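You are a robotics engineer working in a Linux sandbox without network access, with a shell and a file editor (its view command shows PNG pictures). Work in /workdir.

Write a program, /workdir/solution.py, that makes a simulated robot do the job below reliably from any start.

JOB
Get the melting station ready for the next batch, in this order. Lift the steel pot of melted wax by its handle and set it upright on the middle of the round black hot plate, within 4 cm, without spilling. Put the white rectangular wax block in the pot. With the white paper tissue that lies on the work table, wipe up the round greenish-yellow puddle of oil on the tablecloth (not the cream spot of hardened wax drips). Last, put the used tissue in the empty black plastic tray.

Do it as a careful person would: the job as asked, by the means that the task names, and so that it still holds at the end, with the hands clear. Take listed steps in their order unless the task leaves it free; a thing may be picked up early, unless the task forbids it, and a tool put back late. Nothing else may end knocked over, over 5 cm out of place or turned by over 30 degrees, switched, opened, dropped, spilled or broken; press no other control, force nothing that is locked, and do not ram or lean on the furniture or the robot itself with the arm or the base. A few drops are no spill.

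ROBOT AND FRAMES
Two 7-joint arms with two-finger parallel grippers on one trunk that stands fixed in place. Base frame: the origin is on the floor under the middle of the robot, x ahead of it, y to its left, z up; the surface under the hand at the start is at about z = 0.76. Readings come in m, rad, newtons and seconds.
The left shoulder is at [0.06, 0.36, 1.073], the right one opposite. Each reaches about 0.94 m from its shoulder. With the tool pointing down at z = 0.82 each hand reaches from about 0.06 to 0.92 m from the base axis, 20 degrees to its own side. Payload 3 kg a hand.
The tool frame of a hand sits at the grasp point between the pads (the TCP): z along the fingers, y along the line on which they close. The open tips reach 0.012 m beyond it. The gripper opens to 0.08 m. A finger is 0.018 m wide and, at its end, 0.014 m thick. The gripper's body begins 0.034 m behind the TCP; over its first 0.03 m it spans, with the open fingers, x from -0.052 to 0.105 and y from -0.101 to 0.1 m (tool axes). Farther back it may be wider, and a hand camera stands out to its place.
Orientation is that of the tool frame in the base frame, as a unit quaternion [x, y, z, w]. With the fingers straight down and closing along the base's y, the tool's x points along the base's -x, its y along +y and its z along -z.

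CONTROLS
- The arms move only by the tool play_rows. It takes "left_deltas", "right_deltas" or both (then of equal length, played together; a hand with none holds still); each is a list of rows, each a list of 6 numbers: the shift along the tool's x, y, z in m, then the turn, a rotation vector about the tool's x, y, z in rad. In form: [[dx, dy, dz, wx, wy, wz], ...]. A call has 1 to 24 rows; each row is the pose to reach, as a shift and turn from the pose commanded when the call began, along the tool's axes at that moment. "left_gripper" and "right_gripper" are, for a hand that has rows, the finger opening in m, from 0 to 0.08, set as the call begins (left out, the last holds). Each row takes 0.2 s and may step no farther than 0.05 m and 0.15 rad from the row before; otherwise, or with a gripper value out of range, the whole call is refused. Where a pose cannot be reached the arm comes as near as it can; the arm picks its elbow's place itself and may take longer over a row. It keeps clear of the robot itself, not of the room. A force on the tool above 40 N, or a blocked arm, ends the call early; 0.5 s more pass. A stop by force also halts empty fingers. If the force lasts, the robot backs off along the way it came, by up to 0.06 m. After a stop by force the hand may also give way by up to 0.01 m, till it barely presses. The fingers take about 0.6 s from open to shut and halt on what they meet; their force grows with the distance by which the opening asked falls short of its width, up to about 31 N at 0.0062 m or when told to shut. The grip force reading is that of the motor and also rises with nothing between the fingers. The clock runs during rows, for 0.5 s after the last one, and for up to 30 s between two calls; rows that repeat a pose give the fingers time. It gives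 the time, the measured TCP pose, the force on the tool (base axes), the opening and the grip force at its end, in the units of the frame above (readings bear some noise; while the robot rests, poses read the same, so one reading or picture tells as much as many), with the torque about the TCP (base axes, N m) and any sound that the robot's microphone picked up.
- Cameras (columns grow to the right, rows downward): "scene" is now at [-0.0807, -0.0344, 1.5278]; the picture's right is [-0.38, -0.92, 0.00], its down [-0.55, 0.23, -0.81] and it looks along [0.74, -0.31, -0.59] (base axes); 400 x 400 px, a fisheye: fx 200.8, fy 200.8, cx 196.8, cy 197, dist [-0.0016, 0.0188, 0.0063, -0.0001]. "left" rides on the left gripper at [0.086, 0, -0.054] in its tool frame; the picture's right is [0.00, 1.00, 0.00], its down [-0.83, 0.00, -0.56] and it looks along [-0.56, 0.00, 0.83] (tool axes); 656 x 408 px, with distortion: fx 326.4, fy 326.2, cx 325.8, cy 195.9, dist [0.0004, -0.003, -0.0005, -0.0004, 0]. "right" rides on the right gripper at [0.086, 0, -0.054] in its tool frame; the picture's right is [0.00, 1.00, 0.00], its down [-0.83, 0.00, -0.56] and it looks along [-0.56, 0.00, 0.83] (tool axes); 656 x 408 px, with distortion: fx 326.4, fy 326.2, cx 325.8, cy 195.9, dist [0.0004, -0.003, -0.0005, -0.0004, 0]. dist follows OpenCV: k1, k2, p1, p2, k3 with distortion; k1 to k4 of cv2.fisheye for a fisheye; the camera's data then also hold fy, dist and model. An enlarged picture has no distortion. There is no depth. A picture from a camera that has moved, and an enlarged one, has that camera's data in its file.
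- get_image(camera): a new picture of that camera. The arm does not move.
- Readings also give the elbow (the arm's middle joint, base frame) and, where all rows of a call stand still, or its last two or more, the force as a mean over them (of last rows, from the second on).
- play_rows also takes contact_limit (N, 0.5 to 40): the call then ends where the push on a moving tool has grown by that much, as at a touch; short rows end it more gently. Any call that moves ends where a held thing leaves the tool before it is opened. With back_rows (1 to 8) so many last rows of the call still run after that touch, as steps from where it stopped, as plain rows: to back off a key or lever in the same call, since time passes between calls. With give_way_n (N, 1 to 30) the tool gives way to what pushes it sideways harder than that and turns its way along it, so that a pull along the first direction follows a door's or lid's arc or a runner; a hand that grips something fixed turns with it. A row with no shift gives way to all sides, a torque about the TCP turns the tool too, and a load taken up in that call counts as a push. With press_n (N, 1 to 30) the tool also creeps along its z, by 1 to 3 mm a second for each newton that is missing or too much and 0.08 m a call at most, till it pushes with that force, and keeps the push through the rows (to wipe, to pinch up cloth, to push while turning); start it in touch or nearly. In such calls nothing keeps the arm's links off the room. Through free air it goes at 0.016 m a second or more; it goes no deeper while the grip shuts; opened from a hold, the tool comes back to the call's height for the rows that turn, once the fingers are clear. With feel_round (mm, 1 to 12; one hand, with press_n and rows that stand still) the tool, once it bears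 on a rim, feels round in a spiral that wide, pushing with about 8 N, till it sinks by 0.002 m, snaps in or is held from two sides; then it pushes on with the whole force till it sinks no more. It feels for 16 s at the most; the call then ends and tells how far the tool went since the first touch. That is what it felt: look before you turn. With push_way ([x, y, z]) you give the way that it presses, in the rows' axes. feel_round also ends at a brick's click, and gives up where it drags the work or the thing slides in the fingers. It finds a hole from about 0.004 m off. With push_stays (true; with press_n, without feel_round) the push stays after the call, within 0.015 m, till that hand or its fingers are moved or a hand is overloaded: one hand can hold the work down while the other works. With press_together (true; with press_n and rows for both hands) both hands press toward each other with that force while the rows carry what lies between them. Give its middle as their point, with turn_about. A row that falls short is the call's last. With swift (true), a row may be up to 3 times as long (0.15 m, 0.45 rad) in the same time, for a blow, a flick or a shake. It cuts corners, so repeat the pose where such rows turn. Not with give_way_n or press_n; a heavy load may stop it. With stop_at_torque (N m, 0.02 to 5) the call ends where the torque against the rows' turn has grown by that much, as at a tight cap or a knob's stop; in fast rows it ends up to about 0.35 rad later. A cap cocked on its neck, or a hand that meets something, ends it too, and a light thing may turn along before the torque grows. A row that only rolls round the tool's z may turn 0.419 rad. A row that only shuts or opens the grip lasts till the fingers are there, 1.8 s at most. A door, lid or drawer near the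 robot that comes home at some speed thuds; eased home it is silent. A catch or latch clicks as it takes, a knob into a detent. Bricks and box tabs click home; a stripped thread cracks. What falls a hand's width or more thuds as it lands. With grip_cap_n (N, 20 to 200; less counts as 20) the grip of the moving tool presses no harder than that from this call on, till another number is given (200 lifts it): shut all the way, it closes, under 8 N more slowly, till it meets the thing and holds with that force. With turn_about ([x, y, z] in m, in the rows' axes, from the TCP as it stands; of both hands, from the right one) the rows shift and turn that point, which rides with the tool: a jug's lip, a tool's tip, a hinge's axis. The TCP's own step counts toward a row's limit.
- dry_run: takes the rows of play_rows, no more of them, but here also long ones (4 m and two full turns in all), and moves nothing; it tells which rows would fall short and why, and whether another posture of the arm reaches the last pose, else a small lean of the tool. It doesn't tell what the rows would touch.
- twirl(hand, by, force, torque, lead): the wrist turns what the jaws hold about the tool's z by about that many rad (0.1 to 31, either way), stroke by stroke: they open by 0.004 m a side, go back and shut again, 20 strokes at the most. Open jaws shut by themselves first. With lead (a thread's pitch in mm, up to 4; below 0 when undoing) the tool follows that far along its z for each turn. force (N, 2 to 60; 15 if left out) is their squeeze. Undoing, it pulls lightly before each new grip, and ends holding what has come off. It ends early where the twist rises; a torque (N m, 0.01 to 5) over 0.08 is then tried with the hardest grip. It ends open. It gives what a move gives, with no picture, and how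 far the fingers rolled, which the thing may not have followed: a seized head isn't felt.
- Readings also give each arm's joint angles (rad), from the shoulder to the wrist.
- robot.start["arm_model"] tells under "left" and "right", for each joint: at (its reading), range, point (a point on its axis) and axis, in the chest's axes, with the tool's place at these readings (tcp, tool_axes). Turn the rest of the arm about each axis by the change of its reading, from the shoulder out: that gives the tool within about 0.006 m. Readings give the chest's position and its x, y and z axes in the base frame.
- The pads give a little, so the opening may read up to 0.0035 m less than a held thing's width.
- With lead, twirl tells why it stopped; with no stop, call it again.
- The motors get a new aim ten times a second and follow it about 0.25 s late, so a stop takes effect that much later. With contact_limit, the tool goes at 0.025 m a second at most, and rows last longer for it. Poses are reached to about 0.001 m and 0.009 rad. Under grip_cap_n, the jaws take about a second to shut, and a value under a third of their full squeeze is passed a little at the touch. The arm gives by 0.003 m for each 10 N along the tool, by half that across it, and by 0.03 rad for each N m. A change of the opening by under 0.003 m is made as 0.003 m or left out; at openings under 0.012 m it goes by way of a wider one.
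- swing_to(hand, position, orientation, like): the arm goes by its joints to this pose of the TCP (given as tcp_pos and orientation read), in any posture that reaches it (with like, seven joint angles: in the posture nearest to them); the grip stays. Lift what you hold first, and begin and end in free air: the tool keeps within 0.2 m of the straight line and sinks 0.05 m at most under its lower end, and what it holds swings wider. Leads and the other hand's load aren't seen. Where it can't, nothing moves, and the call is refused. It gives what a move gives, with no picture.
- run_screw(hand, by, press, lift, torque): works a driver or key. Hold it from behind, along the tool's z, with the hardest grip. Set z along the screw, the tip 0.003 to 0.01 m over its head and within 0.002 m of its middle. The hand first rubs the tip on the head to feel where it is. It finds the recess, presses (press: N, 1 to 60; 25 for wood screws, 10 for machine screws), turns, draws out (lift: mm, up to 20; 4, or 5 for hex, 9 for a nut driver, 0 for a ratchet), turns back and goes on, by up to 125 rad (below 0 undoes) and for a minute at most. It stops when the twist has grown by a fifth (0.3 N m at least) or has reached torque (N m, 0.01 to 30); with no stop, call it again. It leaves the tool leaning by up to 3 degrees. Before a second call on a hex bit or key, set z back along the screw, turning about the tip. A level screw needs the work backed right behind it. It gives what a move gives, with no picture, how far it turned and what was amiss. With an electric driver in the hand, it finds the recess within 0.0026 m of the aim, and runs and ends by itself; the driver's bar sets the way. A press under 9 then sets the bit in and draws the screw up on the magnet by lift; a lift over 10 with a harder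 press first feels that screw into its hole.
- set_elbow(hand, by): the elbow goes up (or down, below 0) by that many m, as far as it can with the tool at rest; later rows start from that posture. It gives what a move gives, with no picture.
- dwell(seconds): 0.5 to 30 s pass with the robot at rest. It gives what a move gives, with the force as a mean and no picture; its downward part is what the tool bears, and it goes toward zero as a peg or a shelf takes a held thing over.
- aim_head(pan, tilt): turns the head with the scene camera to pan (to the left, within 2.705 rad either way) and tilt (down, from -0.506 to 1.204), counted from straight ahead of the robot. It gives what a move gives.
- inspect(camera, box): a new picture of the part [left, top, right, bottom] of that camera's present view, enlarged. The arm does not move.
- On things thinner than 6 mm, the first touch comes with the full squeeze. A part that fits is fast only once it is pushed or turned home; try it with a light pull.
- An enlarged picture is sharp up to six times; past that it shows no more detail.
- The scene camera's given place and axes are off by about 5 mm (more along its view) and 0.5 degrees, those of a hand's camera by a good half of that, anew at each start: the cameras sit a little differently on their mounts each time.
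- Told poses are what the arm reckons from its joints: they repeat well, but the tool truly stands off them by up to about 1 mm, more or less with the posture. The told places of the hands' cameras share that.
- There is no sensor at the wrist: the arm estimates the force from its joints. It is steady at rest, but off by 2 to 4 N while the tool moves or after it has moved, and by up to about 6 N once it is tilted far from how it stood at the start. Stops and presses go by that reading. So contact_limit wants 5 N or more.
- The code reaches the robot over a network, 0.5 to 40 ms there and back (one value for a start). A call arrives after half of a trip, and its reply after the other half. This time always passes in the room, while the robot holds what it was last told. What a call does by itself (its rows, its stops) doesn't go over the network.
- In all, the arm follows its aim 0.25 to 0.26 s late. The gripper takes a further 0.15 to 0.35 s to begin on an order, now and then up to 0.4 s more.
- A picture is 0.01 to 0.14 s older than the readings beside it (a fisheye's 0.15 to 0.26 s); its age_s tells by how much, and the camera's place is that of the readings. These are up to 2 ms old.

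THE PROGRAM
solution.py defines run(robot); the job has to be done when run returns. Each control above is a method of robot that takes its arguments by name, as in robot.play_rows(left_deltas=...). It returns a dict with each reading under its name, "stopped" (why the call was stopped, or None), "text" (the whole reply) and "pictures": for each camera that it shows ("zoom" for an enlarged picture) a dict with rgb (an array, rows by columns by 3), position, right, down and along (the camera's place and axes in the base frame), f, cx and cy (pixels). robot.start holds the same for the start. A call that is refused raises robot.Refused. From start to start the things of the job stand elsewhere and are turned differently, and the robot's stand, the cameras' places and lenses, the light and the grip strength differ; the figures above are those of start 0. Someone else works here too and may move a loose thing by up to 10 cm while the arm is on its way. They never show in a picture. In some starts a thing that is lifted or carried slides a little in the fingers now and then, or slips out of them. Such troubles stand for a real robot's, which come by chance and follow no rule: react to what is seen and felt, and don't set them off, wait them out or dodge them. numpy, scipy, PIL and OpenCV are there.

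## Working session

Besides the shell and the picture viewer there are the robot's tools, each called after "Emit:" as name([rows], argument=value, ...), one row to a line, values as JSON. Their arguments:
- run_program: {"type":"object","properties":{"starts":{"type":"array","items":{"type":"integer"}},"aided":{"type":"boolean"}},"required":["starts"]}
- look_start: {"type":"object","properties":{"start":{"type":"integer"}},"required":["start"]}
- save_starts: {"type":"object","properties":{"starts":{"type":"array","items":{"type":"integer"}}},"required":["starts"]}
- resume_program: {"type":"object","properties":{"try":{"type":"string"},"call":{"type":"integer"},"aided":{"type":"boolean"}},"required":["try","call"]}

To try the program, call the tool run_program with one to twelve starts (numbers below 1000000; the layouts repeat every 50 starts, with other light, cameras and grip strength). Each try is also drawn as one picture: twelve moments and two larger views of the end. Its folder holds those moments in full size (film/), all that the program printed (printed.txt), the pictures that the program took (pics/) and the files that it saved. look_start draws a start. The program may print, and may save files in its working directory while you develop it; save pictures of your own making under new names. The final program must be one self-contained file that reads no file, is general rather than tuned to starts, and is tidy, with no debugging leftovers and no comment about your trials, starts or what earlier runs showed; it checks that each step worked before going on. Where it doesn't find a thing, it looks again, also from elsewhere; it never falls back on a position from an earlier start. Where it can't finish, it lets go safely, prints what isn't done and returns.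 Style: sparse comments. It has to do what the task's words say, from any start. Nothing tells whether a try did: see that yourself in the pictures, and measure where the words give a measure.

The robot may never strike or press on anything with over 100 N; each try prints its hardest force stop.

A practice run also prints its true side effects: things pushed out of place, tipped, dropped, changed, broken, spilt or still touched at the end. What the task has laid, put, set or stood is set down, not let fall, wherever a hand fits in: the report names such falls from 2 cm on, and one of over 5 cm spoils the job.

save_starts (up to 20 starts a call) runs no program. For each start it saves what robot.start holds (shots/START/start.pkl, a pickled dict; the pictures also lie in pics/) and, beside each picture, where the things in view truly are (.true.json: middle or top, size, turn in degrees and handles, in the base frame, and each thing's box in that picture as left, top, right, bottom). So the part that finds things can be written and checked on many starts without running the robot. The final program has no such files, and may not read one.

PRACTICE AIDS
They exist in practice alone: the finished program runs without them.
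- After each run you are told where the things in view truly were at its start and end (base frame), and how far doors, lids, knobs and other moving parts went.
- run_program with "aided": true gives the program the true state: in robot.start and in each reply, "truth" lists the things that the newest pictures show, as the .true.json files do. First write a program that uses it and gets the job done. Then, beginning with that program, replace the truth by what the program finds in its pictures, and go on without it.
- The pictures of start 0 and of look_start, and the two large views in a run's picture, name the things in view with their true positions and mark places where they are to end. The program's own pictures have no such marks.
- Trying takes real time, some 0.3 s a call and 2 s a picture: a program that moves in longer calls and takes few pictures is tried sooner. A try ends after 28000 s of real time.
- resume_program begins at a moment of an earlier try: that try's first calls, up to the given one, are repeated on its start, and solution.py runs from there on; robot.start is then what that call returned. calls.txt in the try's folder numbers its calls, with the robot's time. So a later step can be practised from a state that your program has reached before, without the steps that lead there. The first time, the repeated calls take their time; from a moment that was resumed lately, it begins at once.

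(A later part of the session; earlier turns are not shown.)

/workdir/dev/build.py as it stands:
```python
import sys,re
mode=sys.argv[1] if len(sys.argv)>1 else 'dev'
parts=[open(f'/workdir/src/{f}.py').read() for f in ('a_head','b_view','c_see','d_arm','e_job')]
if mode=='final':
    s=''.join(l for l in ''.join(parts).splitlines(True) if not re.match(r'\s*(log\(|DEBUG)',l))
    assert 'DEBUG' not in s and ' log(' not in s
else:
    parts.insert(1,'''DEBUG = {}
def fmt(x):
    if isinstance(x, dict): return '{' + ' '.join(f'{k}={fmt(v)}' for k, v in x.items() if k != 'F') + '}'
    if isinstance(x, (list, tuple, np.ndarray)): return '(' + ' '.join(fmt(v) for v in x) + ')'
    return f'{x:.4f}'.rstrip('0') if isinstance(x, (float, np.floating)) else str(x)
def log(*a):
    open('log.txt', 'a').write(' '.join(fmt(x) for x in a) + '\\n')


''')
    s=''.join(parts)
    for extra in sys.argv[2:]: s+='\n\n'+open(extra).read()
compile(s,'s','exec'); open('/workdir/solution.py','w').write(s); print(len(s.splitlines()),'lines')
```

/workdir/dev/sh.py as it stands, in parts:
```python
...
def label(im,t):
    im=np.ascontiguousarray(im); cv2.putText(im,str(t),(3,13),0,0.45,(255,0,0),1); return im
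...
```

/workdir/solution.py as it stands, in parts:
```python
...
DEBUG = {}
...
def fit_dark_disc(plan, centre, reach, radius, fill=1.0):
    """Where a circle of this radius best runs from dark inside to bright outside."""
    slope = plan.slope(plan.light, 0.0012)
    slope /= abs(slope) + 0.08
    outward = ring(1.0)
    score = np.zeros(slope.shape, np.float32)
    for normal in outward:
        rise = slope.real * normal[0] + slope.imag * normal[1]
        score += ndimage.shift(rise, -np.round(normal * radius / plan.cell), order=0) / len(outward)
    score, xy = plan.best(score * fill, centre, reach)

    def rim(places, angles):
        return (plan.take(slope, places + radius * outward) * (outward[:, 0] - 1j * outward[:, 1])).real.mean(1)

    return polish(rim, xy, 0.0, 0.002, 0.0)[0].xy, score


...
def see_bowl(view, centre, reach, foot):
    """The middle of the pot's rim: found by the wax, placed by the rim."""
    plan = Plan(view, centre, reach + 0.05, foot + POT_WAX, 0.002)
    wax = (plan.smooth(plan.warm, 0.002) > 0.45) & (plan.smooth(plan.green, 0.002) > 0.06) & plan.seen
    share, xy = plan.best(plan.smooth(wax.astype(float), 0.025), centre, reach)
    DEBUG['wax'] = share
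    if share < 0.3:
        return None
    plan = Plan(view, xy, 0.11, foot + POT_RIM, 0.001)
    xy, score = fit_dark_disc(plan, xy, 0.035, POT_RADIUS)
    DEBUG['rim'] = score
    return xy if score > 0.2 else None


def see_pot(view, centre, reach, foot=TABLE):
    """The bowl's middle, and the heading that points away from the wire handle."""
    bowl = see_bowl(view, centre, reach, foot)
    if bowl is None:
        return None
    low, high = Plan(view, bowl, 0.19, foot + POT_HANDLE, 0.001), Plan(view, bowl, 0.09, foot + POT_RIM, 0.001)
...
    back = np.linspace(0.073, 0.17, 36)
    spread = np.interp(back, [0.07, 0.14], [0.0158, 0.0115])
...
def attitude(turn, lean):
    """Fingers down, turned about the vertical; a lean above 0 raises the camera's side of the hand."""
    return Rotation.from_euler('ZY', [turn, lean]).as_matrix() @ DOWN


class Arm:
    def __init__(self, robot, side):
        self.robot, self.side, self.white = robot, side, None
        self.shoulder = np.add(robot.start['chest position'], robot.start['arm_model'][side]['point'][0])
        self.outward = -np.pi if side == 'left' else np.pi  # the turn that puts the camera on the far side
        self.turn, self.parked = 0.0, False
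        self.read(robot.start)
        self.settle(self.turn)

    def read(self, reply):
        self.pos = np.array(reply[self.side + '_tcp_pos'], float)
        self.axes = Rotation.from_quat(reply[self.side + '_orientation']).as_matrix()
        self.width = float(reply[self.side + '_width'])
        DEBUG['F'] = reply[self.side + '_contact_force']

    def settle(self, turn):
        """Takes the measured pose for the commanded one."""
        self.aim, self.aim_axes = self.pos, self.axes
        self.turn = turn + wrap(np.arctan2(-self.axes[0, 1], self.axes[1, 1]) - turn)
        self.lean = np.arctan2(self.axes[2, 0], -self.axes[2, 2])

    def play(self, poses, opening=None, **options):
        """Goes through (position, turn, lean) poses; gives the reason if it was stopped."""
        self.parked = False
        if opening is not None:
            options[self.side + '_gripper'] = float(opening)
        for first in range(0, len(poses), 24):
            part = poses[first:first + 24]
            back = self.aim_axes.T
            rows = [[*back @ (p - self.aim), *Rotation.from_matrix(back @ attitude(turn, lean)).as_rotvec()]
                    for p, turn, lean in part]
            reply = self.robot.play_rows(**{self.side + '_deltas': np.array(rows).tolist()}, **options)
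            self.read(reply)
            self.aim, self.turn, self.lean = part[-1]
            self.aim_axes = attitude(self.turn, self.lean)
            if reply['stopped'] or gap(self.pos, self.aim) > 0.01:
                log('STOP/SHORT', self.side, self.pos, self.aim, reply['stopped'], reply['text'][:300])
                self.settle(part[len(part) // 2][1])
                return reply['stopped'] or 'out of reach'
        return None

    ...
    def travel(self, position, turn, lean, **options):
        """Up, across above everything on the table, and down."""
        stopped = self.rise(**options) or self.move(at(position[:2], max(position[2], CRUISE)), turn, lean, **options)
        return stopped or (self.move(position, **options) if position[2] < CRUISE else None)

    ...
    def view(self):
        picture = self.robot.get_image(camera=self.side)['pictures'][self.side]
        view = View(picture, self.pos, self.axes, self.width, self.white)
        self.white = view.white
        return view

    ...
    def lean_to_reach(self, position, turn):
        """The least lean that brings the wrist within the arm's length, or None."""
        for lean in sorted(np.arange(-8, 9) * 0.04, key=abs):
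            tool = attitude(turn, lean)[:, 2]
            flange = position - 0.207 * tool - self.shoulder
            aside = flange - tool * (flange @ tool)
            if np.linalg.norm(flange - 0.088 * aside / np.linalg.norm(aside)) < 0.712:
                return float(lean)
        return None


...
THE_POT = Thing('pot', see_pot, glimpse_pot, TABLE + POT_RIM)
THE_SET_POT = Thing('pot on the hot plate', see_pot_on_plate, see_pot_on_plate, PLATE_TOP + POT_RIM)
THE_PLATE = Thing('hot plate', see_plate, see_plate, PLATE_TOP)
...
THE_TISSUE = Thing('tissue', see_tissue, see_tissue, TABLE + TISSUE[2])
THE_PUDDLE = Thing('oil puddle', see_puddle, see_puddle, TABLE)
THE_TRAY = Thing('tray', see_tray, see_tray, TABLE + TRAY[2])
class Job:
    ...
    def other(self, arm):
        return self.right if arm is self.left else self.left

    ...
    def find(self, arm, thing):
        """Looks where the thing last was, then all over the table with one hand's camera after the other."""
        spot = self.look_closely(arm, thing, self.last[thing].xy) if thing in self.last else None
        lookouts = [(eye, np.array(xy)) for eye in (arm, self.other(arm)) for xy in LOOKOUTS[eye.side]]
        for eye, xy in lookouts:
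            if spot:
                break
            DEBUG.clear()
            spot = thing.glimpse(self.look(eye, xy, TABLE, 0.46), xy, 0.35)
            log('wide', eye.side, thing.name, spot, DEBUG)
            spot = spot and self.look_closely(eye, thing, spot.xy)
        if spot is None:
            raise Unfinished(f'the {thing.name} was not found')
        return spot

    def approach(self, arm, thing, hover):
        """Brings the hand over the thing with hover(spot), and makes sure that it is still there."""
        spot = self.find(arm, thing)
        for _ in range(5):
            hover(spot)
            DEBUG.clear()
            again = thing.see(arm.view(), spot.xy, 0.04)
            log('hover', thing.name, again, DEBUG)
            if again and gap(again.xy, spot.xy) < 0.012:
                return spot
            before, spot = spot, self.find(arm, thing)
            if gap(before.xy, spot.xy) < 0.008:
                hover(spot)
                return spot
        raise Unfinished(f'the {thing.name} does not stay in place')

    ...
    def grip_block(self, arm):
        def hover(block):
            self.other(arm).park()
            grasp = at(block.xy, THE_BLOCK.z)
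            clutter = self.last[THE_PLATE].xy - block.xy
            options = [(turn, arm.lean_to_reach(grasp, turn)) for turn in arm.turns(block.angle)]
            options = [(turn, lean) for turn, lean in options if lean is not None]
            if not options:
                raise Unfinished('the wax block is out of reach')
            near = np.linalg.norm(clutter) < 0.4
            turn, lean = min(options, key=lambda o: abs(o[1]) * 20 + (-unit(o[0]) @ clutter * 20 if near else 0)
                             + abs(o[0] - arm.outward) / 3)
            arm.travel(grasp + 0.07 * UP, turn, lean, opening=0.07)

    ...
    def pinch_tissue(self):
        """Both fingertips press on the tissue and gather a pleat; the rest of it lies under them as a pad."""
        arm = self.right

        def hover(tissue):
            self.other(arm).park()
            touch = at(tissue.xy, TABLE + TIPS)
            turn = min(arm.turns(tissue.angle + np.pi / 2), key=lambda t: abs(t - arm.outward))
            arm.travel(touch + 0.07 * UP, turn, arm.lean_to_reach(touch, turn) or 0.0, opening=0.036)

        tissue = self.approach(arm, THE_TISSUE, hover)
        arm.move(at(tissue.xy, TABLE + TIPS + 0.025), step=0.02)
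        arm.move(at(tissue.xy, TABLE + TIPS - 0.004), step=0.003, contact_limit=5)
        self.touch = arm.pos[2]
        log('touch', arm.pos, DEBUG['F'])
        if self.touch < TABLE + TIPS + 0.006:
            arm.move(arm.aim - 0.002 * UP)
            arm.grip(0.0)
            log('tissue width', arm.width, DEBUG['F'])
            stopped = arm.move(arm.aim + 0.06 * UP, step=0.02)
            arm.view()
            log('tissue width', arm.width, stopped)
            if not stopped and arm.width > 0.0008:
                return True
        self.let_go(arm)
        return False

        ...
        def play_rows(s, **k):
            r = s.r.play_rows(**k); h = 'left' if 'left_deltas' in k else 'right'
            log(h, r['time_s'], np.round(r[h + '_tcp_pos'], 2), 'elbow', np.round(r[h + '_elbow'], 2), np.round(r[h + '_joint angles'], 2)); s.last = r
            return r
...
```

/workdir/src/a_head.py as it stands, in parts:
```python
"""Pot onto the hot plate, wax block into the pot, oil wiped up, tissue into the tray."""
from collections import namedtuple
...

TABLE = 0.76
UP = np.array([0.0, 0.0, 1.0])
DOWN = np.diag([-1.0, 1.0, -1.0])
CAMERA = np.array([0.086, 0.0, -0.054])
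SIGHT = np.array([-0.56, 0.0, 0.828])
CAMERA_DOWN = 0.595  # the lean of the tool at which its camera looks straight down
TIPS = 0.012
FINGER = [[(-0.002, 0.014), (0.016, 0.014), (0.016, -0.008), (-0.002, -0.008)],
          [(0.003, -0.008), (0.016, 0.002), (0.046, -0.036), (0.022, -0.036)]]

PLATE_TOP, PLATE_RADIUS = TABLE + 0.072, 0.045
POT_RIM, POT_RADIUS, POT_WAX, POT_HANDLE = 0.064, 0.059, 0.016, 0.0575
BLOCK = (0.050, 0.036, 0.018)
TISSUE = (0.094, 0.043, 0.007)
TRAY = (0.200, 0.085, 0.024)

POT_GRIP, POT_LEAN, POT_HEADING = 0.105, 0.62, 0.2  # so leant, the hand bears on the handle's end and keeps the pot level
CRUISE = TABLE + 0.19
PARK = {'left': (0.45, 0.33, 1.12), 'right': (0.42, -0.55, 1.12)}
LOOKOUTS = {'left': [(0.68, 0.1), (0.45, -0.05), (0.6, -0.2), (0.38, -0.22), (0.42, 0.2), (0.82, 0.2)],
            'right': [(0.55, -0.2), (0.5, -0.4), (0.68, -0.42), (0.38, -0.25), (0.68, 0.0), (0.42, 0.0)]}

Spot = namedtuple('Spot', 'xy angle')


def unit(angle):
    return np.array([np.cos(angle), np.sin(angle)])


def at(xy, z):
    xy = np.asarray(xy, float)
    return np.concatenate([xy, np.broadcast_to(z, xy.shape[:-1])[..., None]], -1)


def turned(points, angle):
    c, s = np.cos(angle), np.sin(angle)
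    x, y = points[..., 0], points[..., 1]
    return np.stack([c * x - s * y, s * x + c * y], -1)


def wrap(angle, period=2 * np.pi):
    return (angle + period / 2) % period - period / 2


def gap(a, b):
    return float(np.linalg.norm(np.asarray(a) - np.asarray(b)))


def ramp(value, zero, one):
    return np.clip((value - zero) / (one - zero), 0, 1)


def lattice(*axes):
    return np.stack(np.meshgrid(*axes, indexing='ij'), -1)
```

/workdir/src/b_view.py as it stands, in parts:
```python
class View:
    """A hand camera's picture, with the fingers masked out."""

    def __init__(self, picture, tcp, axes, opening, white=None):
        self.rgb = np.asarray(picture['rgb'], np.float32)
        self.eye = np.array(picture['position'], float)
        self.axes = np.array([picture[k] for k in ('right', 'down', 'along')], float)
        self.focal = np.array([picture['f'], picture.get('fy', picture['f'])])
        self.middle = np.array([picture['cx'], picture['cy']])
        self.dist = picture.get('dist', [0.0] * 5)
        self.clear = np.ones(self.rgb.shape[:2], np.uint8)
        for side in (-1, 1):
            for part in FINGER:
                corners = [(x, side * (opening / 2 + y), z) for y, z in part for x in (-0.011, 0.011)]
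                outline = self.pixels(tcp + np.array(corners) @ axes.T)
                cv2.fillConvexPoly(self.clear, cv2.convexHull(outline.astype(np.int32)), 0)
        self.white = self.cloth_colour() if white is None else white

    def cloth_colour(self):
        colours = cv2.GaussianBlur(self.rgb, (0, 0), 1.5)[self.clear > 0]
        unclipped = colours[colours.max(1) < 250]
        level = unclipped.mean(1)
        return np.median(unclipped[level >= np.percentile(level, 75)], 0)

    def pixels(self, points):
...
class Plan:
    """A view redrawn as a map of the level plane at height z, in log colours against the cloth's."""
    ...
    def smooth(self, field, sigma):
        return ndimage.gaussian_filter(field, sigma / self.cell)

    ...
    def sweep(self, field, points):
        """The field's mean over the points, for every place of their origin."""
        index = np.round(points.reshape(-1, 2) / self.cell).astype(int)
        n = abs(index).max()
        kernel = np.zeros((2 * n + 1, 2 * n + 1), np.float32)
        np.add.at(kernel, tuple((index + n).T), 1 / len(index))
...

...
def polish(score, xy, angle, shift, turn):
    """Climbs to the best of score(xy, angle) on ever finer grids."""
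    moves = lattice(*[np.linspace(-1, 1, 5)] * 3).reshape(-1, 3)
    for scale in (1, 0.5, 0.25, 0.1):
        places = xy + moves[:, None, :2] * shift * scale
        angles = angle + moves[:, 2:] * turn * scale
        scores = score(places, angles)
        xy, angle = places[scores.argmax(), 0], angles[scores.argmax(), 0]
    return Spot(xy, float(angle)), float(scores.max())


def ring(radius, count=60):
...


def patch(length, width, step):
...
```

View /workdir/dev/t.png

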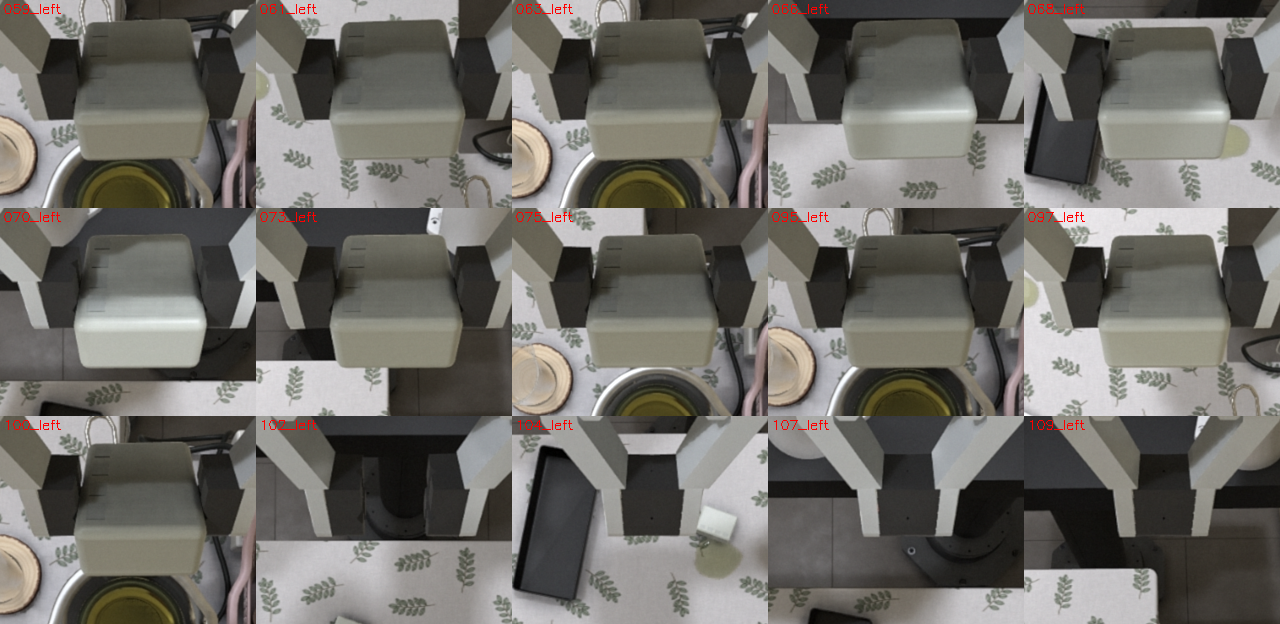

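```bash
cd /workdir/src; python - <<'E'
s=open('a_head.py').read()
i=s.index('TABLE = 0.76'); j=s.index('def unit')
s=s[:i]+'''TABLE = 0.76
CRUISE = TABLE + 0.19
UP = np.array([0.0, 0.0, 1.0])
PARK = {'left': (0.5, 0.32, 1.12), 'right': (0.48, -0.55, 1.12)}
LOOKOUTS = {'left': [(0.72, 0.12), (0.47, -0.05), (0.6, -0.2), (0.4, -0.22), (0.45, 0.2), (0.85, 0.2)],
            'right': [(0.58, -0.2), (0.52, -0.4), (0.7, -0.42), (0.4, -0.28), (0.72, -0.02), (0.45, 0.0)]}

# The hand, in its tool frame.
DOWN = np.diag([-1.0, 1.0, -1.0])
CAMERA, CAMERA_SLANT = np.array([0.086, 0.0, -0.054]), 0.595
TIPS = 0.012
FINGER = [[(-0.002, 0.014), (0.016, 0.014), (0.016, -0.008), (-0.002, -0.008)],
          [(0.003, -0.008), (0.016, 0.002), (0.046, -0.036), (0.022, -0.036)]]
HELD_TISSUE = [(x, y, z) for x in (-0.03, 0.03) for y in (-0.055, 0.055) for z in (0.0, 0.04)]

# The things: length, width and height; the pot's heights count from its foot.
PLATE_TOP, PLATE_RADIUS = TABLE + 0.072, 0.045
POT_RIM, POT_WAX, POT_HANDLE, POT_RADIUS = 0.064, 0.016, 0.0575, 0.059
BLOCK, BLOCK_ON_SIDE = (0.050, 0.036, 0.018), (0.050, 0.018, 0.036)
TISSUE = (0.094, 0.043, 0.007)
TRAY = (0.200, 0.085, 0.024)

# Held at this distance from its middle and with this lean, the pot stays level: the handle's end bears on the hand.
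POT_GRIP, POT_LEAN, POT_HEADING = 0.105, 0.62, 0.2

Spot = namedtuple('Spot', 'xy angle score size', defaults=[0.0, 1.0, None])  # a score of 1 or more is sure
LIKELY = 0.78


'''+s[j:]
open('a_head.py','w').write(s)

s=open('b_view.py').read()
i=s.index('class View'); j=s.index('    def cloth_colour')
s=s[:i]+'''class View:
    """A hand camera's picture, less what the given solids (each a list of corners) hide."""

    def __init__(self, picture, solids, white=None):
        self.rgb = np.asarray(picture['rgb'], np.float32)
        self.eye = np.array(picture['position'], float)
        self.axes = np.array([picture[k] for k in ('right', 'down', 'along')], float)
        self.focal = np.array([picture['f'], picture.get('fy', picture['f'])])
        self.middle = np.array([picture['cx'], picture['cy']])
        self.dist = picture.get('dist', [0.0] * 5)
        self.clear = np.ones(self.rgb.shape[:2], np.uint8)
        for corners in solids:
            cv2.fillConvexPoly(self.clear, cv2.convexHull(self.pixels(corners).astype(np.int32)), 0)
        self.white = self.cloth_colour() if white is None else white

'''+s[j:]
s=s.replace("    return Spot(xy, float(angle)), float(scores.max())","    return xy, float(angle)")
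open('b_view.py','w').write(s)
E
cat > c_see.py <<'E'
def fit_rectangle(view, centre, reach, size, fill, sure):
    """The top of a box of this size on the table: the clearest outline that is filled as fill(plan) asks."""
    length, width, height = size
    t = np.linspace(-0.42, 0.42, 15)
    sides = np.array([np.c_[t * length, t * 0 + k * width / 2] for k in (-1, 1)] +
                     [np.c_[t * 0 + k * length / 2, t * width] for k in (-1, 1)])
    phases = np.array([-1, -1, 1, 1])
    inside = patch(length - 0.012, width - 0.012, 0.004)
    sigma = max(0.001, width / 40)

    plan = Plan(view, centre, reach + 0.6 * length, TABLE + height, max(0.002, width / 25))
    grain, filled = plan.grain(sigma + 0.0005, 0.012), fill(plan) * plan.seen
    found = []
    for angle in np.arange(0, np.pi, np.pi / 36):
        across = (grain * np.exp(-2j * angle)).real
        edges = np.array([plan.sweep(across * k, turned(side, angle)) for side, k in zip(sides, phases)])
        score = (2 * edges.mean(0) + edges.min(0)) / 3 * plan.sweep(filled, turned(inside, angle))
        found.append((*plan.best(score, centre, reach), angle))
    score, xy, angle = max(found, key=lambda f: f[0])
    DEBUG[f'w{width}'] = score / sure
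    if score < LIKELY * sure:
        return None

    plan = Plan(view, xy, length, TABLE + height, 0.001)
    grain = plan.grain(sigma, 0.08)

    def outline(places, angles):
        edges = plan.take(grain, places + turned(sides.reshape(-1, 2), angles))
        return ((edges * np.exp(-2j * angles)).real * np.repeat(phases, len(t))).mean(1)

    return Spot(*polish(outline, xy, angle, 0.003, 0.06), score / sure, size)


def plain(plan):
    return ramp(abs(plan.slope(plan.light, 0.001)), 0.05, 0.02)


def see_block(view, centre, reach, z):
    def fill(plan):
        green = plan.smooth(plan.green, 0.002)
        return (plain(plan) * ramp(green, 0.008, 0.022) * ramp(green, 0.075, 0.055) * ramp(plan.light, -1.2, -0.9)
                * ramp(plan.warm + 0.35 * np.minimum(plan.light, 0), 0.14, 0.08))
    return (fit_rectangle(view, centre, reach, BLOCK, fill, 0.45)
            or fit_rectangle(view, centre, reach, BLOCK_ON_SIDE, fill, 0.5))


def see_tissue(view, centre, reach, z):
    def fill(plan):
        return plain(plan) * ramp(abs(plan.smooth(plan.green, 0.002)), 0.04, 0.02) * ramp(plan.light, -0.9, -0.6)
    return fit_rectangle(view, centre, reach, TISSUE, fill, 0.42)


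def see_tray(view, centre, reach, z):
    return fit_rectangle(view, centre, reach, TRAY, lambda plan: ramp(plan.light, -0.45, -0.8), 0.5)


def fit_dark_disc(plan, centre, reach, radius, fill, sure):
    """Where a circle of this radius best runs from dark inside to bright outside."""
    slope = plan.slope(plan.light, 0.0012)
    slope /= abs(slope) + 0.08
    outward = ring(1.0)
    rises = (ndimage.shift(slope.real * x + slope.imag * y, -np.round(np.array([x, y]) * radius / plan.cell), order=0)
             for x, y in outward)
    score, xy = plan.best(fill * sum(rises) / len(outward), centre, reach)
    DEBUG['disc'] = score / sure

    def rim(places, angles):
        return (plan.take(slope, places + radius * outward) * (outward @ [1, -1j])).real.mean(1)

    return Spot(*polish(rim, xy, 0.0, 0.002, 0.0), score / sure) if score > LIKELY * sure else None


def see_plate(view, centre, reach, z):
    plan = Plan(view, centre, reach + 0.06, z, 0.0015)
    black = ramp(plan.light, -0.4, -0.7) * ramp(abs(plan.smooth(plan.warm, 0.003)), 0.4, 0.25) * plan.seen
    return fit_dark_disc(plan, centre, reach, PLATE_RADIUS, plan.sweep(black, patch(0.055, 0.055, 0.004)), 0.46)


def see_bowl(view, centre, reach, z):
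    """The middle of the pot's rim: found by the wax, placed by the rim."""
    plan = Plan(view, centre, reach + 0.05, z - POT_RIM + POT_WAX, 0.002)
    wax = (plan.smooth(plan.warm, 0.002) > 0.45) & (plan.smooth(plan.green, 0.002) > 0.06) & plan.seen
    share, xy = plan.best(plan.smooth(wax.astype(float), 0.025), centre, reach)
    DEBUG['wax'] = share
    return fit_dark_disc(Plan(view, xy, 0.11, z, 0.001), xy, 0.035, POT_RADIUS, 1.0, 0.26) if share > 0.25 else None


def see_pot(view, centre, reach, z):
    """The bowl's middle, and the heading that points away from the wire handle."""
    bowl = see_bowl(view, centre, reach, z)
    if bowl is None:
        return None
    low, high = Plan(view, bowl.xy, 0.19, z - POT_RIM + POT_HANDLE, 0.001), Plan(view, bowl.xy, 0.09, z, 0.001)
    wire_grain, rim_grain, seen = low.grain(0.0007, 0.025), high.grain(0.0007, 0.1), low.seen.astype(float)
    back = np.linspace(0.073, 0.17, 36)
    spread = np.interp(back, [0.07, 0.14], [0.0158, 0.0115])
    wires = np.array([np.c_[-back, k * spread + edge] for k in (-1, 1) for edge in (-0.0017, 0.0017, -0.007, 0.007)])
    round_part = np.concatenate([np.linspace(-1, 1, 20), np.pi + np.linspace(-1, 1, 20)])
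    rims = np.concatenate([r * unit(round_part).T for r in (POT_RADIUS, POT_RADIUS + 0.008)])

    def handle(places, angles):
        points = places[:, None] + turned(wires, angles[:, None])
        edges = -(low.take(wire_grain, points) * np.exp(-2j * angles[:, None])).real
        edges = edges.sum(-1) / np.maximum(low.take(seen, points).sum(-1), 14)
        each = edges.reshape(-1, 2, 4) @ [0.5, 0.5, -0.25, -0.25]  # a wire's two edges, and none beside it
        return (each.mean(1) + each.min(1)) / 2

    def whole(places, angles):
        edges = high.take(rim_grain, places + turned(rims, angles)) * np.exp(-2j * (angles + np.tile(round_part, 2)))
        return handle(places, angles) + edges.real.mean(1)

    angles, aside = lattice(np.arange(-1.25, 1.25, 0.012), np.arange(-0.0075, 0.008, 0.0015)).reshape(-1, 2).T
    places = bowl.xy + aside[:, None] * unit(angles + np.pi / 2).T
    scores = handle(places[:, None], angles[:, None]) / 0.22
    best = scores.argmax()
    DEBUG['second'] = scores[abs(wrap(angles - angles[best])) > 0.15].max()
    if scores[best] < 1:
        return Spot(bowl.xy, 0.0, LIKELY)
    return Spot(*polish(whole, places[best], angles[best], 0.003, 0.03), scores[best])


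def block_lies_in(view, bowl):
    plan = Plan(view, bowl, 0.05, PLATE_TOP + 0.022, 0.001)
    pale = plan.seen & (plan.light > -0.9) & (plan.warm < 0.4) & (np.linalg.norm(plan.xy - bowl, axis=-1) < 0.045)
    DEBUG['pale'] = ndimage.binary_opening(pale, iterations=4).sum()
    return ndimage.binary_opening(pale, iterations=4).sum() > 500


def blobs(mask):
    """Each connected part of the mask, as an index."""
    labels, _ = ndimage.label(mask)
    return [tuple(index + side.start for index, side in zip(np.nonzero(labels[box] == i), box))
            for i, box in enumerate(ndimage.find_objects(labels), 1)]


def oil_patches(plan):
    """The yellow-green patches on the cloth, each as its points."""
    green, yellow = plan.smooth(plan.green, 0.0012), plan.smooth(plan.warm + 0.28 * plan.light, 0.0012)
    oil = (green > 0.014) & (green < 0.11) & (yellow > 0.012) & (plan.warm < 0.55) & (plan.light > -1.2) & plan.seen
    patches = []
    for blob in blobs(ndimage.binary_opening(oil)):
        tint, warm = np.median(green[blob]), np.median(plan.warm[blob])
        if len(blob[0]) >= 12 and warm > 0.04 and tint > max(0.017, 0.18 * warm):  # cream wax is less green
            patches.append(plan.xy[blob])
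    return patches


def see_puddle(view, centre, reach, z):
    plan = Plan(view, centre, reach + 0.06, z, 0.001)
    cloth = (plan.seen & (plan.light > -1.0) & (abs(plan.warm + 0.28 * plan.light) < 0.08)).astype(float)
    for points in sorted(oil_patches(plan), key=len, reverse=True):
        xy, area = points.mean(0), len(points) * plan.cell ** 2
        radius = np.linalg.norm(points - xy, axis=1).max()
        around = plan.take(cloth, xy + ring(radius + 0.012)).mean()
        DEBUG.setdefault('area', len(points))
        if 0.0007 < area < 0.012 and area > radius ** 2 and around > 0.6 * LIKELY and gap(xy, centre) < reach:
            return Spot(xy, 0.0, around / 0.6)
    return None


def see_wad(view, centre, reach, z):
    return None


def see_used_tissue(view, centre, reach, z):
    return see_tissue(view, centre, reach, z) or see_wad(view, centre, reach, z)


def tissue_lies_in(view, tray):
    plan = Plan(view, tray.xy, 0.11, TABLE + 0.012, 0.001)
    floor = (abs(turned(plan.xy - tray.xy, -tray.angle)) < np.array(TRAY[:2]) / 2 - 0.012).all(-1) & plan.seen
    pale = ndimage.binary_opening(floor & (plan.light > np.median(plan.light[floor]) + 0.4), iterations=3)
    outlined = abs(plan.slope(plan.light, 0.001))[pale ^ ndimage.binary_dilation(pale, iterations=2)]
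    DEBUG['wad'] = (pale.sum(), outlined.mean() if pale.any() else 0)
    return pale.sum() > 300 and outlined.mean() > 0.06


E
cat > d_arm.py <<'E'
class Setback(Exception):
    """This attempt has failed; another may work."""


class Unfinished(Exception):
    """The job cannot go on."""


Hold = namedtuple('Hold', 'name width origin')


def attitude(turn, lean):
    """Fingers down, turned about the vertical; a lean above 0 raises the camera's side of the hand."""
    return Rotation.from_euler('ZY', [turn, lean]).as_matrix() @ DOWN


class Arm:
    def __init__(self, robot, side):
        self.robot, self.side = robot, side
        self.shoulder = np.add(robot.start['chest position'], robot.start['arm_model'][side]['point'][0])
        self.outward = -np.pi if side == 'left' else np.pi  # the turn that puts the camera on the far side
        self.partner = self.white = self.hold = None
        self.parked = False
        self.read(robot.start)
        self.settle(0.0)

    def read(self, reply):
        self.pos = np.array(reply[self.side + '_tcp_pos'], float)
        self.axes = Rotation.from_quat(reply[self.side + '_orientation']).as_matrix()
        self.elbow = np.array(reply[self.side + '_elbow'], float)
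        self.width = float(reply[self.side + '_width'])
        DEBUG['F'] = reply[self.side + '_contact_force']; DEBUG['t'] = reply['time_s']

    def settle(self, near_turn):
        """Takes the measured pose for the commanded one."""
        self.aim, self.aim_axes = self.pos, self.axes
        self.turn = near_turn + wrap(np.arctan2(-self.axes[0, 1], self.axes[1, 1]) - near_turn)
        self.lean = np.arctan2(self.axes[2, 0], -self.axes[2, 2])

    def play(self, poses, opening=None, may_end=False, **options):
        """Goes through (position, turn, lean) poses. To end early is a setback, unless it may."""
        self.parked = False
        if opening is not None:
            options[self.side + '_gripper'] = float(opening)
        for first in range(0, len(poses), 24):
            part, back = poses[first:first + 24], self.aim_axes.T
            rows = [[*back @ (p - self.aim), *Rotation.from_matrix(back @ attitude(turn, lean)).as_rotvec()]
                    for p, turn, lean in part]
            reply = self.robot.play_rows(**{self.side + '_deltas': np.array(rows).tolist()}, **options)
            self.read(reply)
            self.aim, self.turn, self.lean = part[-1]
            self.aim_axes = attitude(self.turn, self.lean)
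            ended = reply['stopped'] or ('out of reach' if gap(self.pos, self.aim) > 0.01 else '')
            if ended:
                log('  ended', self.side, DEBUG['t'], self.pos, self.aim, ended[:130], [l[:200] for l in reply['text'].splitlines() if 'short' in l])
                self.settle(part[len(part) // 2][1])
            if self.hold and ('left the tool' in ended or self.width < 0.3 * self.hold.width):
                name, self.hold = self.hold.name, None
                raise Setback(f'the {name} slipped out')
            if ended and not may_end:
                raise Setback(f'the {self.side} arm did not get there ({ended})')
            if ended:
                break

    def move(self, position, turn=None, lean=None, step=0.045, ease=False, **options):
        start = np.array([*self.aim, self.turn, self.lean])
        end = np.array([*position, self.turn if turn is None else turn, self.lean if lean is None else lean])
        rows = max(gap(start[:3], end[:3]) / step, gap(start[3:], end[3:]) / (3 * step), 1)
        share = np.linspace(0, 1, int(np.ceil(rows * (1.6 if ease else 1))) + 1)[1:]
        if ease:
            share = (1 - np.cos(np.pi * share)) / 2
        self.play([(p[:3], p[3], p[4]) for p in start + share[:, None] * (end - start)], **options)

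    def lower(self, z, limit, step=0.01):
        """Goes down to z or to a touch, and tells how far above z it ended."""
        self.move(at(self.aim[:2], z), step=step, may_end=True, contact_limit=limit)
        return self.pos[2] - z

    def rise(self, z=CRUISE, **options):
        if self.aim[2] < z - 0.002:
            self.move(at(self.aim[:2], z), **options)

    def grip(self, opening):
        self.play([(self.aim, self.turn, self.lean)] * 4, opening, may_end=True)

    def take(self, name, least, most):
        self.grip(0.0)
        log('take', name, self.width, DEBUG['t'])
        if not least < self.width < most:
            raise Setback(f'the fingers missed the {name}')
        self.hold = Hold(name, self.width, (self.aim, self.turn, self.lean))

    def let_go(self, play=0.025):
        self.hold = None
        self.grip(min(self.width + play, 0.08))
        self.move(self.aim + 0.05 * UP, step=0.02, may_end=True)
        self.move(at(self.aim[:2], max(self.aim[2], CRUISE)), opening=0.08, may_end=True)

    def put_back(self):
        """Sets what is held down where it came from, and lifts the open hand clear."""
        try:
            if self.hold:
                position, turn, lean = self.hold.origin
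                self.travel(position + 0.03 * UP, turn, lean, step=0.015, ease=True)
                self.lower(position[2], 8)
        except Setback:
            self.move(at(self.aim[:2], self.hold.origin[0][2] if self.hold else self.aim[2]), may_end=True,
                      contact_limit=6)
        self.let_go()

    def travel(self, position, turn, lean, alone=True, **options):
        """Up, across above everything on the table, and down."""
        if alone:
            self.partner.park()
        if self.hold:
            options.setdefault('step', 0.035)
        self.rise(**options)
        self.move(at(position[:2], max(position[2], CRUISE)), turn, lean, **options)
        self.lift_elbow()
        if position[2] < CRUISE:
            self.move(position, **options)

    def lift_elbow(self):
        """Keeps the elbow from straying sideways, toward the wall or the trunk."""
        wrist = (self.pos - 0.2 * self.axes[:, 2] - self.shoulder)[:2]
        if abs(turned(self.elbow[:2] - self.shoulder[:2], -np.arctan2(wrist[1], wrist[0]))[1]) > 0.09:
            log('  elbow', self.side, self.elbow)
            self.read(self.robot.set_elbow(hand=self.side, by=0.3))

    def park(self):
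        if not self.parked:
            self.travel(np.array(PARK[self.side]), 0.85 * self.outward, 0.0, alone=False, may_end=True)
            self.parked = True

    def holds_tissue(self):
        return self.hold is not None and self.hold.name == 'tissue'

    def view(self):
        solids = [[(x, side * (self.width / 2 + y), z) for y, z in part for x in (-0.011, 0.011)]
                  for side in (-1, 1) for part in FINGER] + [HELD_TISSUE] * self.holds_tissue()
        picture = self.robot.get_image(camera=self.side)['pictures'][self.side]
        view = View(picture, [self.pos + np.array(corners) @ self.axes.T for corners in solids], self.white)
        self.white = view.white
        return view

    def look(self, xy, z, height, turn=None, lean=None, alone=True):
        """Views the point from this height above it, in the part of the picture that the hand leaves free."""
        slant = CAMERA_SLANT - (0.32 if self.holds_tissue() else 0.13)
        turn = self.outward if turn is None else turn
        if lean is None:
            lean = np.interp(gap(xy, self.shoulder[:2]), [0.3, 0.5], [0.0, slant])
        axes = attitude(turn, lean)
        sight = axes @ [-np.sin(slant), 0, np.cos(slant)]
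        self.travel(at(xy, z) + sight * height / sight[2] - axes @ CAMERA, turn, lean, alone, may_end=True)
        return self.view()

    def turns(self, angle):
        """The turns within the wrist's range that put the tool's x along this line, the most outward first."""
        turns = [t for t in wrap(angle, np.pi) + np.pi * np.arange(-2, 3) if abs(t - 0.5 * self.outward) < 2.1]
        return sorted(turns, key=lambda t: abs(t - self.outward))

    def lean_to_reach(self, position, turn):
        """The least lean that brings the wrist within the arm's length, or None."""
        for lean in sorted(np.arange(-16, 17) * 0.02, key=abs):
            tool = attitude(turn, lean)[:, 2]
            flange = position - 0.207 * tool - self.shoulder
            aside = flange - tool * (flange @ tool)
            if np.linalg.norm(flange - 0.088 * aside / np.linalg.norm(aside)) < 0.713:
                return float(lean)
        return None

    def stances(self, position, angle):
        """The (turn, lean) pairs that reach the position with the tool's x along this line, upright ones first."""
        pairs = [(turn, self.lean_to_reach(position, turn)) for turn in self.turns(angle)]
        return sorted([pair for pair in pairs if pair[1] is not None], key=lambda pair: abs(pair[1]))


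E
cat > e_job.py <<'E'
Thing = namedtuple('Thing', 'name see z height', defaults=[0.28])
THE_PLATE = Thing('hot plate', see_plate, PLATE_TOP)
THE_POT = Thing('pot', see_pot, TABLE + POT_RIM)
THE_SET_POT = Thing('pot', see_pot, PLATE_TOP + POT_RIM, 0.25)
THE_SET_BOWL = Thing('pot on the hot plate', see_bowl, PLATE_TOP + POT_RIM, 0.25)
THE_BLOCK = Thing('wax block', see_block, TABLE + BLOCK[2])
THE_PUDDLE = Thing('oil puddle', see_puddle, TABLE)
THE_TISSUE = Thing('tissue', see_tissue, TABLE + TISSUE[2])
THE_USED_TISSUE = Thing('tissue', see_used_tissue, TABLE + TISSUE[2])
THE_TRAY = Thing('tray', see_tray, TABLE + TRAY[2], 0.36)


class Job:
    def __init__(self, robot):
        self.left, self.right = Arm(robot, 'left'), Arm(robot, 'right')
        self.left.partner, self.right.partner = self.right, self.left
        self.last = {}
        self.view = self.oil = self.touch = None
        self.pot, self.tissue = THE_POT, THE_TISSUE

    def look_closely(self, arm, thing, xy, turn=None):
        spot = None
        for _ in range(3):
            self.view = arm.look(xy, thing.z, thing.height, turn)
            DEBUG.clear()
            spot = thing.see(self.view, xy, 0.12, thing.z)
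            log('close', arm.side, thing.name, spot and spot[:3], DEBUG)
            if spot is None or gap(spot.xy, xy) < 0.035:
                break
            xy = spot.xy
        if spot is None or spot.score < 1:
            return None
        self.last[thing] = spot
        return spot

    def find(self, arm, thing):
        """Looks where the thing last was, then all over the table with one hand's camera after the other."""
        spot = self.look_closely(arm, thing, self.last[thing].xy) if thing in self.last else None
        for eye, xy in [(eye, np.array(xy)) for eye in (arm, arm.partner) for xy in LOOKOUTS[eye.side]]:
            if spot:
                break
            view = eye.look(xy, TABLE, 0.46)
            DEBUG.clear()
            glimpse = thing.see(view, xy, 0.35, thing.z)
            log('wide', eye.side, thing.name, glimpse and glimpse[:3], DEBUG)
            spot = glimpse and self.look_closely(eye, thing, glimpse.xy)
        if spot is None:
            raise Unfinished(f'the {thing.name} was not found')
        return spot

    def approach(self, arm, thing, hover, spot=None):
        """Brings the hand over the thing with hover(spot), and makes sure that it is still there."""
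        spot = spot or self.find(arm, thing)
        for _ in range(4):
            hover(spot)
            DEBUG.clear()
            again = thing.see(arm.view(), spot.xy, 0.04, thing.z)
            log('hover', thing.name, again and again[:3], DEBUG)
            if again and gap(again.xy, spot.xy) < 0.012:
                return spot
            before, spot = spot, self.find(arm, thing)
            if gap(before.xy, spot.xy) < 0.008:
                hover(spot)
                return spot
        raise Setback(f'the {thing.name} does not stay in place')

    def watch_plate(self):
        """Lets the right hand's camera see the hot plate from the side, as the held pot hides it from the left."""
        plate = self.last[THE_PLATE].xy
        view = self.right.look(plate, PLATE_TOP, 0.34, turn=1.15, lean=-0.45, alone=False)
        return see_plate(view, plate, 0.15, PLATE_TOP)

    def bowl_in_hand(self):
        """How far ahead of the fingers the held pot's middle is."""
        arm = self.left
        ahead = unit(arm.turn - arm.outward)
        DEBUG.clear()
        bowl = see_bowl(arm.view(), arm.pos[:2] + POT_GRIP * ahead, 0.05, arm.pos[2] - POT_HANDLE + POT_RIM)
        log('in hand', arm.width, bowl and turned(bowl.xy - arm.pos[:2], arm.outward - arm.turn), DEBUG)
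        return POT_GRIP if bowl is None else float(np.clip((bowl.xy - arm.pos[:2]) @ ahead, 0.08, 0.16))

    def pot_onto_plate(self):
        arm, thing = self.left, self.pot
        handle_z, set_z = thing.z - POT_RIM + POT_HANDLE, PLATE_TOP + POT_HANDLE
        if thing is THE_POT:
            self.find(arm, THE_PLATE)
        plate = self.last[THE_PLATE].xy

        def hover(pot):
            grasp = at(pot.xy - POT_GRIP * unit(pot.angle), handle_z)
            arm.travel(grasp + 0.07 * UP, pot.angle + arm.outward, POT_LEAN, opening=0.07)

        self.approach(arm, thing, hover)
        if arm.lower(handle_z, 8) > 0.003:
            raise Setback('something is in the way of the handle')
        before = self.watch_plate()
        log('watch', before and before[:3])
        if abs(self.bowl_in_hand() - POT_GRIP) > 0.015:
            raise Setback('the pot has moved')
        arm.grip(0.045)
        arm.take('pot', 0.026, 0.038)
        self.pot = THE_POT

        ahead, high = unit(POT_HEADING), set_z + 0.05
        arm.rise(high, step=0.015, ease=True)
        if thing is THE_POT and gap(arm.aim[:2], plate) > POT_GRIP + 0.15:
            arm.move(at(plate - (POT_GRIP + 0.14) * ahead, high), POT_HEADING + arm.outward, step=0.02, ease=True)
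            after = see_plate(self.right.view(), plate, 0.15, PLATE_TOP)
            log('watch', after and after[:3])
            if after and after.score > 0.9 and gap(after.xy, plate) > 0.025:
                plate = after.xy if before is None or gap(before.xy, plate) > 0.025 else plate + after.xy - before.xy
                self.last[THE_PLATE] = Spot(plate)
        arm.move(at(plate - POT_GRIP * ahead, high), POT_HEADING + arm.outward, step=0.02, ease=True)
        arm.move(at(plate - self.bowl_in_hand() * ahead, set_z + 0.012), step=0.01, ease=True)
        if arm.lower(set_z - 0.001, 10, step=0.003) > 0.01:
            raise Setback('something is in the way on the hot plate')
        arm.let_go()

        bowl = self.look_closely(arm, THE_SET_BOWL, plate)
        if bowl is None or gap(bowl.xy, plate) > 0.022:
            if bowl and gap(bowl.xy, plate) < 0.06:
                self.pot, self.last[THE_SET_POT] = THE_SET_POT, bowl
            raise Setback('the pot is not on the middle of the hot plate')

    def pick_block(self, arm):
        def hover(block):
            grasp = at(block.xy, TABLE + block.size[2])
            stances = arm.stances(grasp, block.angle)
            if not stances:
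                raise Setback('the wax block is out of reach')
            to_plate = self.last[THE_PLATE].xy - block.xy
            if np.linalg.norm(to_plate) < 0.4:  # keep the camera away from the tall things around the plate
                stances.sort(key=lambda s: (abs(s[1]) > 0.1, -unit(s[0]) @ to_plate))
            arm.travel(grasp + 0.07 * UP, *stances[0], opening=0.07)

        block = self.approach(arm, THE_BLOCK, hover, self.last[THE_BLOCK])
        if arm.lower(TABLE + block.size[2] - 0.001, 8) > 0.004:
            raise Setback('something is in the way of the wax block')
        arm.take('wax block', block.size[1] - 0.004, block.size[1] + 0.003)
        return block

    def block_in_pot(self):
        bowl = self.find(self.left, THE_SET_BOWL)
        found = block_lies_in(self.view, bowl.xy)
        log('block in pot', found, DEBUG)
        return found

    def block_into_pot(self):
        arm = self.left
        if THE_BLOCK in self.last and self.block_in_pot():
            return
        block = self.find(arm, THE_BLOCK)
        if not arm.stances(at(block.xy, THE_BLOCK.z), block.angle):
            self.pass_block(block)
        self.pick_block(arm)

        bowl = self.find(arm, THE_SET_BOWL)
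        turn = arm.outward + np.clip(np.arctan2(*(bowl.xy - arm.shoulder[:2])[::-1]), -0.1, 0.1)
        low = at(bowl.xy, PLATE_TOP + 0.034)  # any lower, and the hand meets the rim
        if arm.lean_to_reach(low, turn) != 0:
            low[:2] -= 0.008 * unit(turn - arm.outward)
        lean = arm.lean_to_reach(low, turn)
        lean = 0.32 if lean is None else lean
        low += lean * (0.03 * UP + at(0.01 * unit(turn), 0.0))
        log('lay', low, turn, lean)
        arm.travel(low + 0.075 * UP, turn, lean)
        short = arm.lower(low[2], 6)
        log('laid', arm.pos, arm.width, DEBUG['F'])
        if short > 0.02:
            raise Setback('the wax block does not go into the pot')
        arm.let_go(0.011)
        if not self.block_in_pot():
            raise Setback('the wax block is not in the pot')

    def pass_block(self, block):
        """The right hand, which cannot reach the hot plate, sets the block down where the pot stood."""
        self.pick_block(self.right)
        place = at(self.last[THE_POT].xy - [0.05, 0.06], TABLE + block.size[2])
        self.right.travel(place + 0.04 * UP, self.right.outward, 0.0)
        self.right.lower(place[2] - 0.002, 6)
        self.right.let_go()
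        self.last[THE_BLOCK] = Spot(place[:2])
        self.find(self.left, THE_BLOCK)

    def pinch_tissue(self):
        """Both fingertips press on the tissue and gather a pleat; the rest of it lies under them as a pad."""
        arm = self.right

        def hover(tissue):
            touch = at(tissue.xy, TABLE + TIPS)
            stances = arm.stances(touch, tissue.angle + np.pi / 2) or arm.stances(touch, tissue.angle)
            if not stances:
                raise Setback('the tissue is out of reach')
            arm.travel(touch + 0.07 * UP, *stances[0], opening=0.036)

        tissue = self.approach(arm, self.tissue, hover)
        self.tissue, self.last[THE_USED_TISSUE] = THE_USED_TISSUE, tissue
        arm.lower(TABLE + TIPS + 0.02, 8)
        if arm.lower(TABLE + TIPS - 0.004, 5, step=0.003) > 0.016:
            raise Setback('something is in the way of the tissue')
        self.touch = min(arm.pos[2], TABLE + TIPS + 0.004)
        log('touch', arm.pos, DEBUG['F'])
        arm.move(arm.aim - 0.002 * UP)
        arm.take('tissue', 0.0008, 0.02)
        arm.move(arm.aim + 0.06 * UP, step=0.02)

    def stroke(self, start, end, turn):
        arm, tray = self.right, self.last[THE_TRAY]
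        line = np.linspace(start, end, int(np.clip(gap(start, end) / 0.006, 2, 19)))
        line = at(line[(abs(turned(line - tray.xy, -tray.angle)) > np.array(TRAY[:2]) / 2 + 0.028).any(1)],
                  self.touch - 0.001)
        if len(line) < 2:
            return
        if arm.aim[2] > self.touch + 0.05:
            arm.travel(line[0] + 0.02 * UP, turn, 0.0)
        else:
            arm.move(line[0] + 0.02 * UP, turn, 0.0, step=0.035)
        path = [line[0] + 0.009 * UP, line[0] + 0.003 * UP, *line, line[-1] + 0.01 * UP, line[-1] + 0.03 * UP]
        arm.play([(p, turn, 0.0) for p in path])
        log('stroke', start, end, arm.width, DEBUG['t'])

    def oil_left(self, view):
        """The points that are still oily; what the view does not show counts as it was."""
        plan = Plan(view, self.last[THE_PUDDLE].xy, 0.085, TABLE, 0.001)
        unseen = self.oil[plan.take(plan.seen.astype(float), self.oil) < 0.5]
        log('oil', [(len(p), p.mean(0)) for p in oil_patches(plan)], len(unseen))
        return np.concatenate([unseen, *oil_patches(plan)])

    def wipe_oil(self):
        arm = self.right
        if self.oil is None:
            self.find(arm, THE_PUDDLE)
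            self.oil = np.empty((0, 2))
            self.oil = self.oil_left(self.view)
            self.find(arm, THE_TRAY)
        self.pinch_tissue()
        turn = 0.85 * arm.outward
        for _ in range(6):
            local = turned(self.oil, -turn)
            low, span = local[:, 1].min(), np.ptp(local[:, 1]) + 1e-6
            count = int(np.ceil(span / 0.022))
            lanes = ((local[:, 1] - low) / span * count).astype(int)
            for lane in sorted(set(lanes), key=lambda k: abs(k - (count - 1) / 2)):
                x, y = local[lanes == lane].T
                ends = np.array([[x.min() - 0.022, y.mean()], [x.max() + 0.03, y.mean()]])
                self.stroke(*turned(ends, turn), turn)
            self.oil = self.oil_left(arm.look(self.last[THE_PUDDLE].xy, TABLE, 0.34, turn))
            if len(self.oil) < 15:
                return
        print(f'A film of oil is left on about {len(self.oil) / 100:.0f} square cm of the cloth.')

    def tissue_in_tray(self):
        tray = self.find(self.right, THE_TRAY)
        found = tissue_lies_in(self.view, tray)
        log('tissue in tray', found, DEBUG)
        return found

    def tissue_into_tray(self):
        arm = self.right
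        if arm.hold is None:
            if self.tissue_in_tray():
                return
            self.pinch_tissue()
        tray = self.last[THE_TRAY]
        tray = self.look_closely(arm, THE_TRAY, tray.xy, arm.turns(tray.angle + np.pi / 2)[0]) or self.find(arm, THE_TRAY)
        low = at(tray.xy, self.touch + 0.008)
        stances = arm.stances(low, tray.angle + np.pi / 2) or [(arm.outward, 0.3)]
        arm.travel(low + 0.07 * UP, *stances[0])
        if arm.lower(low[2], 6) > 0.015:
            raise Setback('something is in the way in the tray')
        log('tray', arm.pos)
        self.last[THE_USED_TISSUE] = tray
        arm.let_go(0.055)
        if not self.tissue_in_tray():
            raise Setback('the tissue is not in the tray')

    def carry_out(self, step):
        for _ in range(5):
            try:
                return step()
            except Setback as setback:
                reason = str(setback)
                log('SETBACK', reason)
                if self.tissue is THE_USED_TISSUE:
                    self.last[THE_USED_TISSUE] = Spot(self.right.pos[:2])
                self.free_hands()
        raise Unfinished(reason)

    def free_hands(self):
        for arm in (self.left, self.right):
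            if arm.hold or arm.aim[2] < CRUISE - 0.002 or arm.width < 0.05:
                arm.put_back()


def run(robot):
    job = Job(robot)
    steps = [('setting the pot on the hot plate', job.pot_onto_plate),
             ('putting the wax block in the pot', job.block_into_pot),
             ('wiping up the oil', job.wipe_oil),
             ('putting the tissue in the tray', job.tissue_into_tray)]
    try:
        while steps:
            job.carry_out(steps[0][1])
            steps.pop(0)
    except (Unfinished, robot.Refused) as trouble:
        print(f'Stopped: {trouble}. Not done: {", ".join(name for name, _ in steps)}.')
        job.free_hands()
    job.left.park()
    job.right.park()
E
python /workdir/dev/build.py; python -m pyflakes /workdir/solution.py 2>&1 | head
```

```text
841 lines
python3.13: No module named pyflakes
```

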